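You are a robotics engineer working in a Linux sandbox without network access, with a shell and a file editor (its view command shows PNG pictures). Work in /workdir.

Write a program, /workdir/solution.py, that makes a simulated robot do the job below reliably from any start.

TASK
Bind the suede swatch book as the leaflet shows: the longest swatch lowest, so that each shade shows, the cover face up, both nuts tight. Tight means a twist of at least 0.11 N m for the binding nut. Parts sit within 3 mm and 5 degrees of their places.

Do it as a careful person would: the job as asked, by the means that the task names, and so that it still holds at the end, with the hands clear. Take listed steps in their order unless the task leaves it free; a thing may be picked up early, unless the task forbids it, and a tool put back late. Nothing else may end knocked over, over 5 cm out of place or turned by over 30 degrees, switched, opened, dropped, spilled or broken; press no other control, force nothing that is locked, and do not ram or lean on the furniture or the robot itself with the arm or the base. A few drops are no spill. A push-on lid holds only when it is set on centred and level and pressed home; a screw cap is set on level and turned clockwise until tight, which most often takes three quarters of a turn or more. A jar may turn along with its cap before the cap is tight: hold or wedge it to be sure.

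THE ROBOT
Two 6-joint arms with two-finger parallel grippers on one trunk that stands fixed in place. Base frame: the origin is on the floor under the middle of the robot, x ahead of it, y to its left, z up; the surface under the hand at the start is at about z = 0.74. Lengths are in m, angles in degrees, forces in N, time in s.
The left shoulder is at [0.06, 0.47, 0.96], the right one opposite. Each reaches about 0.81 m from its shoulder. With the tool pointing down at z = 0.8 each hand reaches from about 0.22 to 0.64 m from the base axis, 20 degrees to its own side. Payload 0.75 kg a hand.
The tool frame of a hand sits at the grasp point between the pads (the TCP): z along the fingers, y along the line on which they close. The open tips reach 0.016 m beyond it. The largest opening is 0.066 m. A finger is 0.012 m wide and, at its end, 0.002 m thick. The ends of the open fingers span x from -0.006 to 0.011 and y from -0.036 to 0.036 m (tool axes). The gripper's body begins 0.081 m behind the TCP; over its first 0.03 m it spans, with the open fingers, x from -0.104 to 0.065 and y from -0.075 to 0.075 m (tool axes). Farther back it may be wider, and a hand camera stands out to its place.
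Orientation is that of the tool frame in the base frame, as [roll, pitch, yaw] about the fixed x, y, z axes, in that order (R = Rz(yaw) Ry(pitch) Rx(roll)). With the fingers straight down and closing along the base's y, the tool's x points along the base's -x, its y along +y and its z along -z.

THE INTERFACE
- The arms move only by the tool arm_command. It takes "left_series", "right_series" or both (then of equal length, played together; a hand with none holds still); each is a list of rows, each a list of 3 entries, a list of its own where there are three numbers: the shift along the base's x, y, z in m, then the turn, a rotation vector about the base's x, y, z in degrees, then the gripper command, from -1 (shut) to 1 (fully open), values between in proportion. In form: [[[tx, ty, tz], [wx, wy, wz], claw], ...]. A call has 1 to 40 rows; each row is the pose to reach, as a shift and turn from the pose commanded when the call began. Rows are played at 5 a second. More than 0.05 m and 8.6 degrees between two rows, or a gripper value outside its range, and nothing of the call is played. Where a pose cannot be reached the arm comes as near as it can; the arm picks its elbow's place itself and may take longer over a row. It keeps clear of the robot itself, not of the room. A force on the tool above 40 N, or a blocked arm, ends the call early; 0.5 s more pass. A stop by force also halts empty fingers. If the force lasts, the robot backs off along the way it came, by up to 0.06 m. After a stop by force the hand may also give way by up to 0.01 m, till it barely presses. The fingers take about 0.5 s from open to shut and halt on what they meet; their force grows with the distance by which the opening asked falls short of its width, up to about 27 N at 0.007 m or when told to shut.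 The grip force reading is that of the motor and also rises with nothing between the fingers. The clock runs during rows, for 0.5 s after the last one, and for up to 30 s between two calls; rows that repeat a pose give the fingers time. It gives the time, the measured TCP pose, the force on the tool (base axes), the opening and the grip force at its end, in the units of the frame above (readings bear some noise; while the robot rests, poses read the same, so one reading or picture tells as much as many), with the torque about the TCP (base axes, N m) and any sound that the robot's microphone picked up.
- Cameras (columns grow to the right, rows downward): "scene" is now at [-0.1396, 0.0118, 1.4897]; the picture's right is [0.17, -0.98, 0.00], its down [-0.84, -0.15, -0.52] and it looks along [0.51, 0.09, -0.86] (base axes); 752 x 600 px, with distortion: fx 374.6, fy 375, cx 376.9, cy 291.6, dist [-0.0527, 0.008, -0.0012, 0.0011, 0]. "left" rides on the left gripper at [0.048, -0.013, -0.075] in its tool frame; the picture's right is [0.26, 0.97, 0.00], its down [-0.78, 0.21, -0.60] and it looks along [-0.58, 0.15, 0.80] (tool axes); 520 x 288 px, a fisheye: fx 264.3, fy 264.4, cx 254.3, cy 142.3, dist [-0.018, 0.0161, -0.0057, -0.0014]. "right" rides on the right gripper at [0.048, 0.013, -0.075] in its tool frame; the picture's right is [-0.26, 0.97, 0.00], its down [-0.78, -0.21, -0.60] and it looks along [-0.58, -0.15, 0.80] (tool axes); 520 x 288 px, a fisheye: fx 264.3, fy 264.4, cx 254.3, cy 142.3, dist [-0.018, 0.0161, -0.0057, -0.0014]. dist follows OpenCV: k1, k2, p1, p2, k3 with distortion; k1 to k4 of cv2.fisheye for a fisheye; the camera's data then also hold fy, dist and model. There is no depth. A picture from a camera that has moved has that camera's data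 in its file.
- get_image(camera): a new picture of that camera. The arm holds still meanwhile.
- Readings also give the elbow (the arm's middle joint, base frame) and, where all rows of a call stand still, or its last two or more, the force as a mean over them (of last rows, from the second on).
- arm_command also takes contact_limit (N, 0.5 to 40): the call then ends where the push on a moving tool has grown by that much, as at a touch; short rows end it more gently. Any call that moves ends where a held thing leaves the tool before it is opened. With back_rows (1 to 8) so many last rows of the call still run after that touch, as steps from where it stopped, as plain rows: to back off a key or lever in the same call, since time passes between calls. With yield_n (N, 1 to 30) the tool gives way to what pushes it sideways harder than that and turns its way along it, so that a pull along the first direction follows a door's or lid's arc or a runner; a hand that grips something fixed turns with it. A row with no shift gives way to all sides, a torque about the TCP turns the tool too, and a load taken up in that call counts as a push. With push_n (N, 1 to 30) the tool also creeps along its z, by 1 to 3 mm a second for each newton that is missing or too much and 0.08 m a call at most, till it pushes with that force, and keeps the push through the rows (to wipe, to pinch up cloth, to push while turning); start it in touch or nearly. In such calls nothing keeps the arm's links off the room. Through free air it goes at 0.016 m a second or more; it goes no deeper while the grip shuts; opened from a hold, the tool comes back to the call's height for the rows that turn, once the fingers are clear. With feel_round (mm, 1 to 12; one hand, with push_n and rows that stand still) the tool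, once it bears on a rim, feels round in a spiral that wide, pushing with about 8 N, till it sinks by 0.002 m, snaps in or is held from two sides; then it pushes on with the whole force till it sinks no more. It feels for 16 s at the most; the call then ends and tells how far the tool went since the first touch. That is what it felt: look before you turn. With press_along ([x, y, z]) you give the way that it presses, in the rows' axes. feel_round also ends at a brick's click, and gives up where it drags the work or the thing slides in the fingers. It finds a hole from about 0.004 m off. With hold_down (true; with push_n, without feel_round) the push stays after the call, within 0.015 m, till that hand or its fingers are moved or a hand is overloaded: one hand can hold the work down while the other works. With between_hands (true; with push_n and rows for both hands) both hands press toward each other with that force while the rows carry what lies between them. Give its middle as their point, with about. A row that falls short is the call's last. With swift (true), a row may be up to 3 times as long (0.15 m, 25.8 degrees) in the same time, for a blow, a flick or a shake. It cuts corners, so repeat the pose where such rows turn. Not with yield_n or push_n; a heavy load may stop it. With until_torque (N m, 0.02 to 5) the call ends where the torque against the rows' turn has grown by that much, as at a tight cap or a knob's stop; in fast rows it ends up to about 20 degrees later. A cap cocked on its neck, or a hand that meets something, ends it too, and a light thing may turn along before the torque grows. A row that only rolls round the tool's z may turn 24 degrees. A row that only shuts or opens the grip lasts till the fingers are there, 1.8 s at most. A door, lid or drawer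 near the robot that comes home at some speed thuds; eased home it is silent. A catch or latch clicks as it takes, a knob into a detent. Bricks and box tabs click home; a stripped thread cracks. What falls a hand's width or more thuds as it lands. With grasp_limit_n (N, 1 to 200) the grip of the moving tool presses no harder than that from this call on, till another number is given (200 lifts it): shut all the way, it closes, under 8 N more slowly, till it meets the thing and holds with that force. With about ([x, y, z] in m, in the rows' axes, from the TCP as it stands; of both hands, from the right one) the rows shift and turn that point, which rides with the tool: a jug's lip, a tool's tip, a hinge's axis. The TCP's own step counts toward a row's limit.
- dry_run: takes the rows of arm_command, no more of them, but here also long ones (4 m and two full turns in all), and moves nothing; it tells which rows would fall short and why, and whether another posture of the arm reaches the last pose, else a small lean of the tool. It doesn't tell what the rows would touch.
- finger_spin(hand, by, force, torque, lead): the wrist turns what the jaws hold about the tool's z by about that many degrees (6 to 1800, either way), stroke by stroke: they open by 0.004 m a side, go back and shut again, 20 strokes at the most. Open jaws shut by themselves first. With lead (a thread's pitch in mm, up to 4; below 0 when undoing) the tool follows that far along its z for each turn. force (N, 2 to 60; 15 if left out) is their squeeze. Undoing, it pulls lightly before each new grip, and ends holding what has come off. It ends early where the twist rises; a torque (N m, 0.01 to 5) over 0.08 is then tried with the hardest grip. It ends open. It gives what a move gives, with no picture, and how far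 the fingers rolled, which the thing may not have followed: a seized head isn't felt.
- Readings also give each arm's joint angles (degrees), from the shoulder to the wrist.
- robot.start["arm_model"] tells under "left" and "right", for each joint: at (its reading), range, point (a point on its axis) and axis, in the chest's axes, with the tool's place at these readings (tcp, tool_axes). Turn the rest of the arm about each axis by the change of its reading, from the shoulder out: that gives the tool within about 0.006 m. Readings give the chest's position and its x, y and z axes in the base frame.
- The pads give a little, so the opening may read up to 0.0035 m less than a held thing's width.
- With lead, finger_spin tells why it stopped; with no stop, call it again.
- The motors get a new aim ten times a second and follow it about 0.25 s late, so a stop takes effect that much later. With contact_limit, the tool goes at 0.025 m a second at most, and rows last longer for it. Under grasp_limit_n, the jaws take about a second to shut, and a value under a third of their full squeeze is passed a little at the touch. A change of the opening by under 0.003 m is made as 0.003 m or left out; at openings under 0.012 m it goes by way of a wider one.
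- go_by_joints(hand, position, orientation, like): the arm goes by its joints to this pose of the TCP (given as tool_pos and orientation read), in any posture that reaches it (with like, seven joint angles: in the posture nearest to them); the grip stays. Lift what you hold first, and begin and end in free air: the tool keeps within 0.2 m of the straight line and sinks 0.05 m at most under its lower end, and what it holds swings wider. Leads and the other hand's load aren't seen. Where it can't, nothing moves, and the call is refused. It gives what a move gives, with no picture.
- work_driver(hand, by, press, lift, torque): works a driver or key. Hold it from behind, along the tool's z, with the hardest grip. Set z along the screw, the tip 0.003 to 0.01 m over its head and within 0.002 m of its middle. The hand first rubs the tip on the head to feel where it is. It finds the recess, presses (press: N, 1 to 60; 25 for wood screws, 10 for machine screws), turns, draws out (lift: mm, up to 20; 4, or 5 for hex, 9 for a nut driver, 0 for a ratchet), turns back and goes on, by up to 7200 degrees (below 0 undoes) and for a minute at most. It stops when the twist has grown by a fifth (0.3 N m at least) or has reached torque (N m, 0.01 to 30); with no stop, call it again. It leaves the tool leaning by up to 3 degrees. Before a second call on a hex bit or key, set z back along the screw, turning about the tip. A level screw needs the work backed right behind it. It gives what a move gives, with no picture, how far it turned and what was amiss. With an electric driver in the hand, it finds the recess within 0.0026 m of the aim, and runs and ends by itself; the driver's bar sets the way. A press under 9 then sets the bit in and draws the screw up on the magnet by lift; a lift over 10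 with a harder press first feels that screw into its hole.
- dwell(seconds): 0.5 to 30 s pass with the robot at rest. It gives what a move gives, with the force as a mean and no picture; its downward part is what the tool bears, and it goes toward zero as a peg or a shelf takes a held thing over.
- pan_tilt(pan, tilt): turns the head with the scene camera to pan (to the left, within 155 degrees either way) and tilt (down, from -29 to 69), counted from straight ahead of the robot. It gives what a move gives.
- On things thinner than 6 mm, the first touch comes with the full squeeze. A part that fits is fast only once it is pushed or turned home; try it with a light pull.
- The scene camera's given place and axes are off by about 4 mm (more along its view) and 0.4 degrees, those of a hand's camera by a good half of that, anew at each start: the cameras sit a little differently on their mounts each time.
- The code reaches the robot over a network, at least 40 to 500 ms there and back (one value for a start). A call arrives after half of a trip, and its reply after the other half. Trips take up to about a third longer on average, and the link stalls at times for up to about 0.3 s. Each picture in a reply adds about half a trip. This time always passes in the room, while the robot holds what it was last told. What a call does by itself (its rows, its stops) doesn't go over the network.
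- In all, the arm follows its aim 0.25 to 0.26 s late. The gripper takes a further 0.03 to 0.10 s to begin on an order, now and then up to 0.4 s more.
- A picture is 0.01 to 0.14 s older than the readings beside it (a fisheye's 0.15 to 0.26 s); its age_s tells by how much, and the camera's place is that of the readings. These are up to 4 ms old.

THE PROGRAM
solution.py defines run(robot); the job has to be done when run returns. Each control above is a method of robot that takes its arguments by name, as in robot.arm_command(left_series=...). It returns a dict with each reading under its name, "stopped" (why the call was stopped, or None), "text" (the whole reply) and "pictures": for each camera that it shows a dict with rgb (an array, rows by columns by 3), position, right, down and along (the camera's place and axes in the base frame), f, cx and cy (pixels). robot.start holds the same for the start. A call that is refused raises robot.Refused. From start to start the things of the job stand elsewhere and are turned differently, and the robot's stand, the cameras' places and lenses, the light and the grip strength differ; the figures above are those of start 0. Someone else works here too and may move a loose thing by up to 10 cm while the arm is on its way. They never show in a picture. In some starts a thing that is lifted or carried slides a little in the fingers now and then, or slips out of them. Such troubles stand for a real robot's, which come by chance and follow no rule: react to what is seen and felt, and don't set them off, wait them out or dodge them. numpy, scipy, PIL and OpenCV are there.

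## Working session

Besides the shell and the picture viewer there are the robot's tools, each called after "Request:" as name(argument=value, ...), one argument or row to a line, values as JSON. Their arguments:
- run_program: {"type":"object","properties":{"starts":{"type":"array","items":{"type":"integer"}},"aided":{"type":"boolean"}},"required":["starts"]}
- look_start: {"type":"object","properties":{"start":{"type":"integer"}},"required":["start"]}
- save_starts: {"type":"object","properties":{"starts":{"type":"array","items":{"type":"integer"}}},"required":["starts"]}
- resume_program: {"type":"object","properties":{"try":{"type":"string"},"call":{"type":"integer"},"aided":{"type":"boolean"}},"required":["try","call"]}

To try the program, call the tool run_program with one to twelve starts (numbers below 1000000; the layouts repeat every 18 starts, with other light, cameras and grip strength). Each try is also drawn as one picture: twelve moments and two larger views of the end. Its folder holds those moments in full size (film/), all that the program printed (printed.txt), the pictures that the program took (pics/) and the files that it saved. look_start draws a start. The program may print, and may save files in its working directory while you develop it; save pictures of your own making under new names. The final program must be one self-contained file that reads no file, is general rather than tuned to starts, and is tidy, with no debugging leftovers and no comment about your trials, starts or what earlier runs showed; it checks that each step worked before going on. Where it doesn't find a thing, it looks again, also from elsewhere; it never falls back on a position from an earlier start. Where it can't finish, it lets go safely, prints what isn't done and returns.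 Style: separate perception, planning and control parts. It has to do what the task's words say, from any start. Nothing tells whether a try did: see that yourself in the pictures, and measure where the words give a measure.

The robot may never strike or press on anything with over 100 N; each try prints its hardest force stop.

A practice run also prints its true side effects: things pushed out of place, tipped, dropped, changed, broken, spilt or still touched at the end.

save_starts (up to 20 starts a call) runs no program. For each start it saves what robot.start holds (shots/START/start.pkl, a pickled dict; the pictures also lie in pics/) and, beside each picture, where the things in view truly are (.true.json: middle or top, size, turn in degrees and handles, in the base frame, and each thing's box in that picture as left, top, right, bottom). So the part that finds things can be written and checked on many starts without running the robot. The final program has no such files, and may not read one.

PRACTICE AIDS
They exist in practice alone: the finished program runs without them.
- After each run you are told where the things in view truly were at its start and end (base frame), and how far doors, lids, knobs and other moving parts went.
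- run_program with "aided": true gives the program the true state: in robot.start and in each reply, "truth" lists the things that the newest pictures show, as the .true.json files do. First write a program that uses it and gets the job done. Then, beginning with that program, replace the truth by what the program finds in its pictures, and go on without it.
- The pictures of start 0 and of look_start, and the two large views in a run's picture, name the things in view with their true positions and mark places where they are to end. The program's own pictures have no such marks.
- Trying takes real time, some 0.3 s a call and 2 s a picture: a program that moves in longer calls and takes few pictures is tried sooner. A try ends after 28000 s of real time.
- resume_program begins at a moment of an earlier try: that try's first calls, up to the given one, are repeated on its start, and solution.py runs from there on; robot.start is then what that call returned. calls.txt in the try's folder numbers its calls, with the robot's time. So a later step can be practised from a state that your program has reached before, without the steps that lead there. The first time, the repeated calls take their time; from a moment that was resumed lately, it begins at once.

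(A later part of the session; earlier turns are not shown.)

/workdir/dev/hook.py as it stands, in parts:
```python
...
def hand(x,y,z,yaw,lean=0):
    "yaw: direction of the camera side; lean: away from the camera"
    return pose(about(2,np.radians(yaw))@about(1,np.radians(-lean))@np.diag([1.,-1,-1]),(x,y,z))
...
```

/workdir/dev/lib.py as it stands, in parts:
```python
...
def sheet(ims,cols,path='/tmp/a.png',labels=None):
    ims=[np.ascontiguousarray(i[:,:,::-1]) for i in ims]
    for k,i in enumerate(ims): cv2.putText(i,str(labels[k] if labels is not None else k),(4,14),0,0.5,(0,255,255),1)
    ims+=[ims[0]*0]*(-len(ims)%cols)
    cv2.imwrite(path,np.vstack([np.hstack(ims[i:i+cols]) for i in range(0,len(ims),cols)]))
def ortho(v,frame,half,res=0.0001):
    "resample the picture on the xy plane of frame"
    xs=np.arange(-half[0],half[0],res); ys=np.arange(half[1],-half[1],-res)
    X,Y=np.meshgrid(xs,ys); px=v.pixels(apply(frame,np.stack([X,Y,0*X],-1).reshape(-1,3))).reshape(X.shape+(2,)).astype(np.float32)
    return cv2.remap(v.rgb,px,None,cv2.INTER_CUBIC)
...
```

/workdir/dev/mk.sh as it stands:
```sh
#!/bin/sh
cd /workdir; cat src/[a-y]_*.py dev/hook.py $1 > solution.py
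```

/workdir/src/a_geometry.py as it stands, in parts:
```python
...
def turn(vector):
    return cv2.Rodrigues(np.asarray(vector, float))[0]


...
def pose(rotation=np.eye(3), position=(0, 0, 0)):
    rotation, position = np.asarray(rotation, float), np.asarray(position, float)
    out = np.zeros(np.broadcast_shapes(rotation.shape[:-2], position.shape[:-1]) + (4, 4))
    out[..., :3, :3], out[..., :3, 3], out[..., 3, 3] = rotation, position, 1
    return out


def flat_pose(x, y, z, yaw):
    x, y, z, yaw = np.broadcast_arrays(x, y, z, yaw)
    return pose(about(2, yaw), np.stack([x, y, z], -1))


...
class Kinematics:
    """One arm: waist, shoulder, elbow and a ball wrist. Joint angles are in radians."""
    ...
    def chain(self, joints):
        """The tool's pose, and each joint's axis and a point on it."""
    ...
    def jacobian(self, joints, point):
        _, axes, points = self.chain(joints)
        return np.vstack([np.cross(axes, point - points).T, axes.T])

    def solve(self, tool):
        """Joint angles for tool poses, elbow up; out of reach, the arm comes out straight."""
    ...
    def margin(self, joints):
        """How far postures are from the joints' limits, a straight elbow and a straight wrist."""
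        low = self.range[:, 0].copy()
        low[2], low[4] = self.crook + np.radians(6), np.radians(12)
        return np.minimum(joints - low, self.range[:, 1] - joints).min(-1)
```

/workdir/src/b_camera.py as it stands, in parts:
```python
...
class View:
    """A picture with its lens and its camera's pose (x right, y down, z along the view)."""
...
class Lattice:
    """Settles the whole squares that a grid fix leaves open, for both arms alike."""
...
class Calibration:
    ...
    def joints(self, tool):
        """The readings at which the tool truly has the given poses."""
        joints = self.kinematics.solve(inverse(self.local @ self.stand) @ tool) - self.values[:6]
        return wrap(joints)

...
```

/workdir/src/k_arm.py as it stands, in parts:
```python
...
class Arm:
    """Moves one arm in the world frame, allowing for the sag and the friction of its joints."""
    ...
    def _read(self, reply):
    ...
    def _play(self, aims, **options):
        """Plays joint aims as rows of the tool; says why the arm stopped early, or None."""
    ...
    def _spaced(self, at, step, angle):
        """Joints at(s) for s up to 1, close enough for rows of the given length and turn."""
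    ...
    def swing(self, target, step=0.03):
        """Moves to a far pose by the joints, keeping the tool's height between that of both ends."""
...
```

Request:
run_program(
  starts=[3],
)

```text
start 3: the program ran to its end; ended at 499 s after 381 calls; force stops 0; side effects: none; picture: runs/017_start3/film.png
truly, at the start (base frame, m): back board middle [0.382, 0.05, 0.763], turned -90.0 degrees; brown swatch middle [0.477, -0.129, 0.758], turned -85.0 degrees; red swatch middle [0.393, 0.288, 0.758], turned -92.0 degrees; orange swatch middle [0.327, -0.143, 0.758], turned -85.0 degrees; beige swatch middle [0.543, 0.284, 0.758], turned -92.0 degrees; green swatch middle [0.318, 0.29, 0.758], turned -92.0 degrees; blue swatch middle [0.552, -0.122, 0.758], turned -85.0 degrees; grey swatch middle [0.468, 0.286, 0.758], turned -92.0 degrees; front cover middle [0.402, -0.136, 0.758], turned -85.0 degrees; binding plate middle [0.52, 0.091, 0.757], turned -103.0 degrees; binding nut middle [0.396, 0.402, 0.746], turned 162.0 degrees; binding nut middle [0.29, 0.12, 0.746], turned -153.0 degrees; swatch rack middle [0.44, -0.133, 0.748], turned -85.0 degrees; swatch rack middle [0.43, 0.287, 0.748], turned -92.0 degrees; plate rest middle [0.52, 0.091, 0.747], turned -103.0 degrees; swatch book leaflet middle [0.672, 0.062, 0.885], turned -91.0 degrees
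truly, at the end (base frame, m): back board middle [0.382, 0.05, 0.763], turned -90.0 degrees; brown swatch middle [0.477, -0.129, 0.758], turned -85.0 degrees; red swatch middle [0.393, 0.288, 0.758], turned -92.0 degrees; orange swatch middle [0.327, -0.143, 0.758], turned -85.0 degrees; beige swatch middle [0.543, 0.284, 0.758], turned -92.0 degrees; green swatch middle [0.318, 0.29, 0.758], turned -92.0 degrees; blue swatch middle [0.552, -0.122, 0.758], turned -85.0 degrees; grey swatch middle [0.468, 0.286, 0.758], turned -92.0 degrees; front cover middle [0.402, -0.136, 0.758], turned -85.0 degrees; binding plate middle [0.52, 0.091, 0.757], turned -103.0 degrees; binding nut middle [0.396, 0.402, 0.746], turned 162.0 degrees; binding nut middle [0.29, 0.12, 0.746], turned -153.0 degrees; swatch rack middle [0.44, -0.133, 0.748], turned -85.0 degrees; plate rest middle [0.52, 0.091, 0.747], turned -103.0 degrees; swatch book leaflet middle [0.672, 0.062, 0.885], turned -91.0 degrees; swatch rack middle [0.43, 0.287, 0.748], turned -92.0 degrees
0.48 v13 mean [-1.82 -0.41 -5.48] sd [ 0.52  0.19  0.50] lag [ 0.02 -0.71  0.11  0.09 -0.26  0.08] sd [ 0.02  0.08  0.14  0.02  0.10  0.01]
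0.48 v4 mean [-2.17 -0.21 -5.72] sd [ 0.64  0.14  0.60] lag [ 0.01 -0.65 -0.05  0.03 -0.11  0.07] sd [ 0.02  0.12  0.21  0.02  0.14  0.04]
0.48 v1 mean [-1.52 -0.09 -5.66] sd [ 0.59  0.12  0.60] lag [ 0.01 -0.77  0.18  0.01 -0.25  0.03] sd [ 0.01  0.11  0.19  0.01  0.12  0.03]
0.48 v4rest mean [-2.01  0.10 -5.74] sd [ 0.43  0.13  0.42] lag [-0.01 -0.69  0.02  0.00 -0.16 -0.01] sd [ 0.01  0.09  0.14  0.00  0.09  0.01]
0.48 diag-in mean [-7.31  0.20 -9.50] sd [ 0.34  0.14  0.38] lag [-0.03 -0.63 -0.93  0.02 -0.07 -0.03] sd [ 0.02  0.06  0.10  0.01  0.07  0.01]
0.48 diag-out mean [ -3.14   0.11 -10.66] sd [ 0.78  0.12  0.77] lag [-0.02 -1.30  0.06  0.03 -0.14  0.01] sd [ 0.01  0.02  0.16  0.02  0.09  0.04]
0.48 limit mean [-1.78  0.14 -5.25] sd [ 0.55  0.11  0.46] lag [-0.02 -0.68  0.11  0.01 -0.25  0.01] sd [ 0.01  0.10  0.18  0.01  0.11  0.03]
0.56 v13 mean [-2.64 -1.11 -8.43] sd [ 0.30  0.59  0.53] lag [ 0.11 -1.03  0.33  0.01 -0.56 -0.00] sd [ 0.05  0.04  0.14  0.02  0.12  0.02]
0.56 v4 mean [-1.96 -0.06 -8.14] sd [ 0.83  0.14  1.15] lag [ 0.02 -1.18  0.68 -0.03 -0.74 -0.03] sd [ 0.02  0.22  0.35  0.02  0.15  0.02]
0.56 v1 mean [-3.14  0.12 -9.17] sd [ 1.50  0.12  1.97] lag [-0.01 -1.07  0.26 -0.02 -0.57 -0.04] sd [ 0.01  0.15  0.54  0.02  0.27  0.02]
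0.56 v4rest mean [-2.36  0.16 -9.03] sd [ 0.89  0.13  1.58] lag [-0.01 -1.19  0.52 -0.03 -0.63 -0.08] sd [ 0.02  0.16  0.37  0.01  0.21  0.02]
0.56 diag-in mean [ -6.18   0.08 -11.58] sd [ 0.64  0.18  0.32] lag [-0.01 -0.86 -0.62 -0.02 -0.38 -0.09] sd [ 0.02  0.14  0.26  0.02  0.09  0.02]
0.56 diag-out mean [ -6.30  -0.03 -24.28] sd [ 0.51  0.11  0.53] lag [ 0.00 -2.70  0.43 -0.00 -0.58 -0.08] sd [ 0.01  0.15  0.24  0.00  0.10  0.02]
0.56 limit mean [-2.05  0.21 -8.35] sd [ 0.68  0.09  0.93] lag [-0.02 -1.23  0.73 -0.02 -0.81 -0.10] sd [ 0.01  0.19  0.36  0.02  0.22  0.01]
```

```bash
cd /workdir && cat > dev/x3.py <<'E'
def run(robot):
    lat=Lattice(); out=[]; rng=np.random.default_rng(int(robot.start['left_tool_pos'][0]*1e4))
    A=[Arm(robot,s,lat) for s in ('left','right')]
    for a,s in zip(A,(1,-1)):
        P=hand(.28,s*.42,1.03,180)
        r=robot.go_by_joints(hand=a.side,position=P[:3,3].tolist(),orientation=[180,0,180]); a._read(r); a.aim=a.kin.solve(P); print(np.degrees(a.aim-a.joints),r['time'],r['stopped'])
    for a,s in zip(A,(1,-1)):
        for k in range(9):
            while True:
                P=pose(turn(np.r_[rng.uniform(-.5,.5,2),0])@hand(0,0,0,rng.uniform(0,360))[:3,:3],(rng.uniform(.28,.46),s*rng.uniform(-.08,.33),.87))
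                q=a.kin.solve(P)
                if a.kin.margin(q)>np.radians(14) and abs(q[3])<1 and a.kin.chain(q)[2][3][0]<.45: break
            a._play(a._spaced(lambda t,f=a.aim:f+(q-f)*t,.04,7))
            for i in range(6):
                h=rng.choice([-1,1],6) if i%2==0 else -h
                a._play([a.aim+(q+h*np.radians([1,2,1.5,1,1,1])-a.aim)*(n+1)/3 for n in range(3)] if 0 else [q+h*np.radians([1,2,1.5,1.2,1.2,1.2])*t for t in (0,.3,.55,.8,1,1)])
                out.append((a.side,a.aim.copy(),a.joints.copy(),h))
        a.swing(hand(.28,s*.42,1.03,180))
    pickle.dump(out,open('lags.pkl','wb'))
E
dev/mk.sh dev/x3.py
```

```text
(no output)
```

Request:
run_program(
  starts=[3,9],
)

```text
start 3: the program ran to its end; ended at 295 s after 132 calls; force stops 0; side effects: none; picture: runs/018_start3/film.png
truly, at the start (base frame, m): back board middle [0.382, 0.05, 0.763], turned -90.0 degrees; brown swatch middle [0.477, -0.129, 0.758], turned -85.0 degrees; red swatch middle [0.393, 0.288, 0.758], turned -92.0 degrees; orange swatch middle [0.327, -0.143, 0.758], turned -85.0 degrees; beige swatch middle [0.543, 0.284, 0.758], turned -92.0 degrees; green swatch middle [0.318, 0.29, 0.758], turned -92.0 degrees; blue swatch middle [0.552, -0.122, 0.758], turned -85.0 degrees; grey swatch middle [0.468, 0.286, 0.758], turned -92.0 degrees; front cover middle [0.402, -0.136, 0.758], turned -85.0 degrees; binding plate middle [0.52, 0.091, 0.757], turned -103.0 degrees; binding nut middle [0.396, 0.402, 0.746], turned 162.0 degrees; binding nut middle [0.29, 0.12, 0.746], turned -153.0 degrees; swatch rack middle [0.44, -0.133, 0.748], turned -85.0 degrees; swatch rack middle [0.43, 0.287, 0.748], turned -92.0 degrees; plate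 rest middle [0.52, 0.091, 0.747], turned -103.0 degrees; swatch book leaflet middle [0.672, 0.062, 0.885], turned -91.0 degrees
truly, at the end (base frame, m): back board middle [0.382, 0.05, 0.763], turned -90.0 degrees; brown swatch middle [0.477, -0.129, 0.758], turned -85.0 degrees; red swatch middle [0.393, 0.288, 0.758], turned -92.0 degrees; orange swatch middle [0.327, -0.143, 0.758], turned -85.0 degrees; beige swatch middle [0.543, 0.284, 0.758], turned -92.0 degrees; green swatch middle [0.318, 0.29, 0.758], turned -92.0 degrees; blue swatch middle [0.552, -0.122, 0.758], turned -85.0 degrees; grey swatch middle [0.468, 0.286, 0.758], turned -92.0 degrees; front cover middle [0.402, -0.136, 0.758], turned -85.0 degrees; binding plate middle [0.52, 0.091, 0.757], turned -103.0 degrees; binding nut middle [0.396, 0.402, 0.746], turned 162.0 degrees; binding nut middle [0.29, 0.12, 0.746], turned -153.0 degrees; brass letter middle [0.392, 0.502, 0.763], turned -90.0 degrees; brass type middle [0.392, 0.554, 0.763], turned -90.0 degrees; knurled nut middle [0.448, 0.502, 0.754], turned 90.0 degrees; brass type middle [0.448, 0.554, 0.763], turned -90.0 degrees
[-0.25 -0.87  0.06 -0.01 -0.21 -0.13] 2.0 None
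[-0.44 -0.72 -0.05  0.09  0.21 -0.26] 3.7 None

start 9: the program ran to its end; ended at 309 s after 132 calls; force stops 0; side effects: none; picture: runs/018_start9/film.png
truly, at the start (base frame, m): back board middle [0.368, 0.167, 0.763], turned -88.0 degrees; brown swatch middle [0.465, -0.166, 0.758], turned -108.0 degrees; red swatch middle [0.412, 0.363, 0.758], turned -92.0 degrees; orange swatch middle [0.323, -0.119, 0.758], turned -108.0 degrees; beige swatch middle [0.562, 0.359, 0.758], turned -92.0 degrees; green swatch middle [0.337, 0.365, 0.758], turned -92.0 degrees; blue swatch middle [0.536, -0.19, 0.758], turned -108.0 degrees; grey swatch middle [0.487, 0.361, 0.758], turned -92.0 degrees; front cover middle [0.394, -0.143, 0.758], turned -108.0 degrees; binding plate middle [0.494, 0.047, 0.757], turned -96.0 degrees; binding nut middle [0.565, 0.098, 0.746], turned 112.0 degrees; binding nut middle [0.285, 0.111, 0.746], turned 87.0 degrees; swatch rack middle [0.429, -0.154, 0.748], turned -108.0 degrees; plate rest middle [0.494, 0.047, 0.747], turned -96.0 degrees; swatch rack middle [0.45, 0.362, 0.748], turned -92.0 degrees; swatch book leaflet middle [0.677, 0.083, 0.885], turned -91.0 degrees
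truly, at the end (base frame, m): back board middle [0.368, 0.167, 0.763], turned -88.0 degrees; brown swatch middle [0.465, -0.166, 0.758], turned -108.0 degrees; red swatch middle [0.412, 0.363, 0.758], turned -92.0 degrees; orange swatch middle [0.323, -0.119, 0.758], turned -108.0 degrees; beige swatch middle [0.562, 0.359, 0.758], turned -92.0 degrees; green swatch middle [0.337, 0.365, 0.758], turned -92.0 degrees; blue swatch middle [0.536, -0.19, 0.758], turned -108.0 degrees; grey swatch middle [0.487, 0.361, 0.758], turned -92.0 degrees; front cover middle [0.394, -0.143, 0.758], turned -108.0 degrees; binding plate middle [0.494, 0.047, 0.757], turned -96.0 degrees; binding nut middle [0.565, 0.098, 0.746], turned 112.0 degrees; binding nut middle [0.285, 0.111, 0.746], turned 87.0 degrees; brass letter middle [0.392, 0.552, 0.763], turned -90.0 degrees; swatch rack middle [0.45, 0.362, 0.748], turned -92.0 degrees; brass type middle [0.392, 0.604, 0.763], turned -90.0 degrees; knurled nut middle [0.448, 0.552, 0.754], turned 90.0 degrees
[-0.45 -0.61 -0.10  0.10  0.07 -0.28] 2.6 None
[-0.54 -0.66 -0.04  0.22 -0.06 -0.56] 4.5 None
```

```bash
cd /workdir/dev && cat > t21.py <<'E'
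from lib import *
S=pickle.load(open('/workdir/shots/3/start.pkl','rb')); K={s:Kinematics(S['arm_model'][s],np.array(S['chest position'])) for s in ('left','right')}
D=[(f,)+e for f in sorted(glob.glob('/workdir/runs/018*/lags.pkl')) for e in pickle.load(open(f,'rb'))]
def lever(k,q):
    T,ax,pt=k.chain(q); return -k.jacobian(q,0.5*(T[:3,3]+pt[3]))[2]
for j in range(6):
    for sel in [None]+sorted(set((d[0],d[1]) for d in D)):
        E=[d for d in D if sel is None or (d[0],d[1])==sel]
        t=np.array([lever(K[d[1]],d[3])[j] for d in E]); h=np.array([d[4][j] for d in E]); y=np.degrees([d[2][j]-d[3][j] for d in E])
        A=np.c_[np.ones(len(t)),t,h,h*abs(t)] if sel is None else np.c_[np.ones(len(t)),h]
        c=np.linalg.lstsq(A,y,rcond=None)[0]
        if sel is None: print('\nq%d'%j,c,'res %.2f'%np.std(y-A@c),'lever',t.min().round(2),t.max().round(2),end=' | '); c0=c
        else:
            y=y-np.c_[np.ones(len(t)),t,h,h*abs(t)]@c0; print(np.linalg.lstsq(A,y,rcond=None)[0],end=' ')
E
python t21.py
```

```text
q0 [ 0.02  0.00  0.33  0.00] res 0.09 lever -0.0 -0.0 | [-0.01  0.00] [-0.03  0.03] [ 0.03 -0.02] [ 0.01 -0.02] 
q1 [ 0.31 -3.17  0.11  1.25] res 0.14 lever 0.27 0.59 | [-0.03 -0.03] [ 0.01  0.02] [-0.00  0.01] [ 0.02  0.00] 
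q2 [-0.40 -0.24  0.64 -1.04] res 0.26 lever 0.2 0.32 | [ 0.10  0.01] [ 0.02 -0.08] [-0.00  0.01] [-0.11  0.07] 
q3 [-0.00 -5.25  0.11  1.34] res 0.17 lever -0.06 0.04 | [ 0.01  0.03] [ 0.00 -0.00] [ 0.01 -0.02] [-0.02 -0.00] 
q4 [-0.04 -3.46  0.03  1.28] res 0.23 lever -0.05 0.04 | [-0.06  0.02] [-0.09 -0.01] [ 0.03  0.01] [ 0.12 -0.02] 
q5 [ 0.01  0.00  0.26 -0.00] res 0.21 lever -0.0 0.0 | [ 0.01  0.03] [-0.04 -0.04] [ 0.02 -0.01] [ 0.01  0.02] 
```

```bash
cd /workdir/dev && cat > t22.py <<'E'
from lib import *
ims=[]
for n in (2,5,8,11,13,16):
    S=pickle.load(open(f'/workdir/shots/{n}/start.pkl','rb')); v=View(S['pictures']['scene'])
    ims.append(ortho(v,flat_pose(.55,.14,.7595,-np.pi/2),(.52,.33),.002))
sheet(ims,3,labels=(2,5,8,11,13,16))
for n in range(18):
    T=json.load(open(f'/workdir/shots/{n}/pics/000_scene.true.json'))['things']
    g=lambda s:[t for t in T if t['name']==s]
    L=g('swatch book leaflet')[0]; f=lambda t:'(%.2f %.2f %d)'%(*t['centre'][:2],t['yaw'])
    print(n,'leaf',f(L),'board',*map(f,g('back board')),'plate',*map(f,g('binding plate')),'nuts',*['(%.2f %.2f)'%tuple(t['centre'][:2]) for t in g('binding nut')],'blue',*map(f,g('blue swatch')),'beige',*map(f,g('beige swatch')))
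E
python t22.py
```

```text
0 leaf (0.68 0.07 -90) board (0.40 0.09 144) plate (0.52 0.06 -91) nuts (0.35 0.22) (0.58 0.03) blue (0.54 -0.15 -93) beige (0.55 0.34 -84)
1 leaf (0.67 0.04 -93) board (0.45 0.06 76) plate (0.53 0.02 -88) nuts (0.30 -0.07) (0.33 0.05) blue (0.54 -0.19 -89) beige (0.53 0.25 -95)
2 leaf (0.66 0.17 -90) board (0.35 0.11 -102) plate (0.53 0.15 -89) nuts (0.44 0.13) (0.61 -0.15) blue (0.54 -0.09 -89) beige (0.53 0.39 -71)
3 leaf (0.67 0.06 -91) board (0.38 0.05 -90) plate (0.52 0.09 -103) nuts (0.40 0.40) (0.29 0.12) blue (0.55 -0.12 -85) beige (0.54 0.28 -92)
4 leaf (0.63 0.08 -89) board (0.32 0.15 100) plate (0.51 0.06 -84) nuts (0.41 0.12) (0.41 0.17) blue (0.50 -0.13 -95) beige (0.50 0.34 -92)Traceback (most recent call last):
  File "/workdir/dev/t22.py", line 10, in <module>
    L=g('swatch book leaflet')[0]; f=lambda t:'(%.2f %.2f %d)'%(*t['centre'][:2],t['yaw'])
      ~~~~~~~~~~~~~~~~~~~~~~~~^^^
IndexError: list index out of range
```

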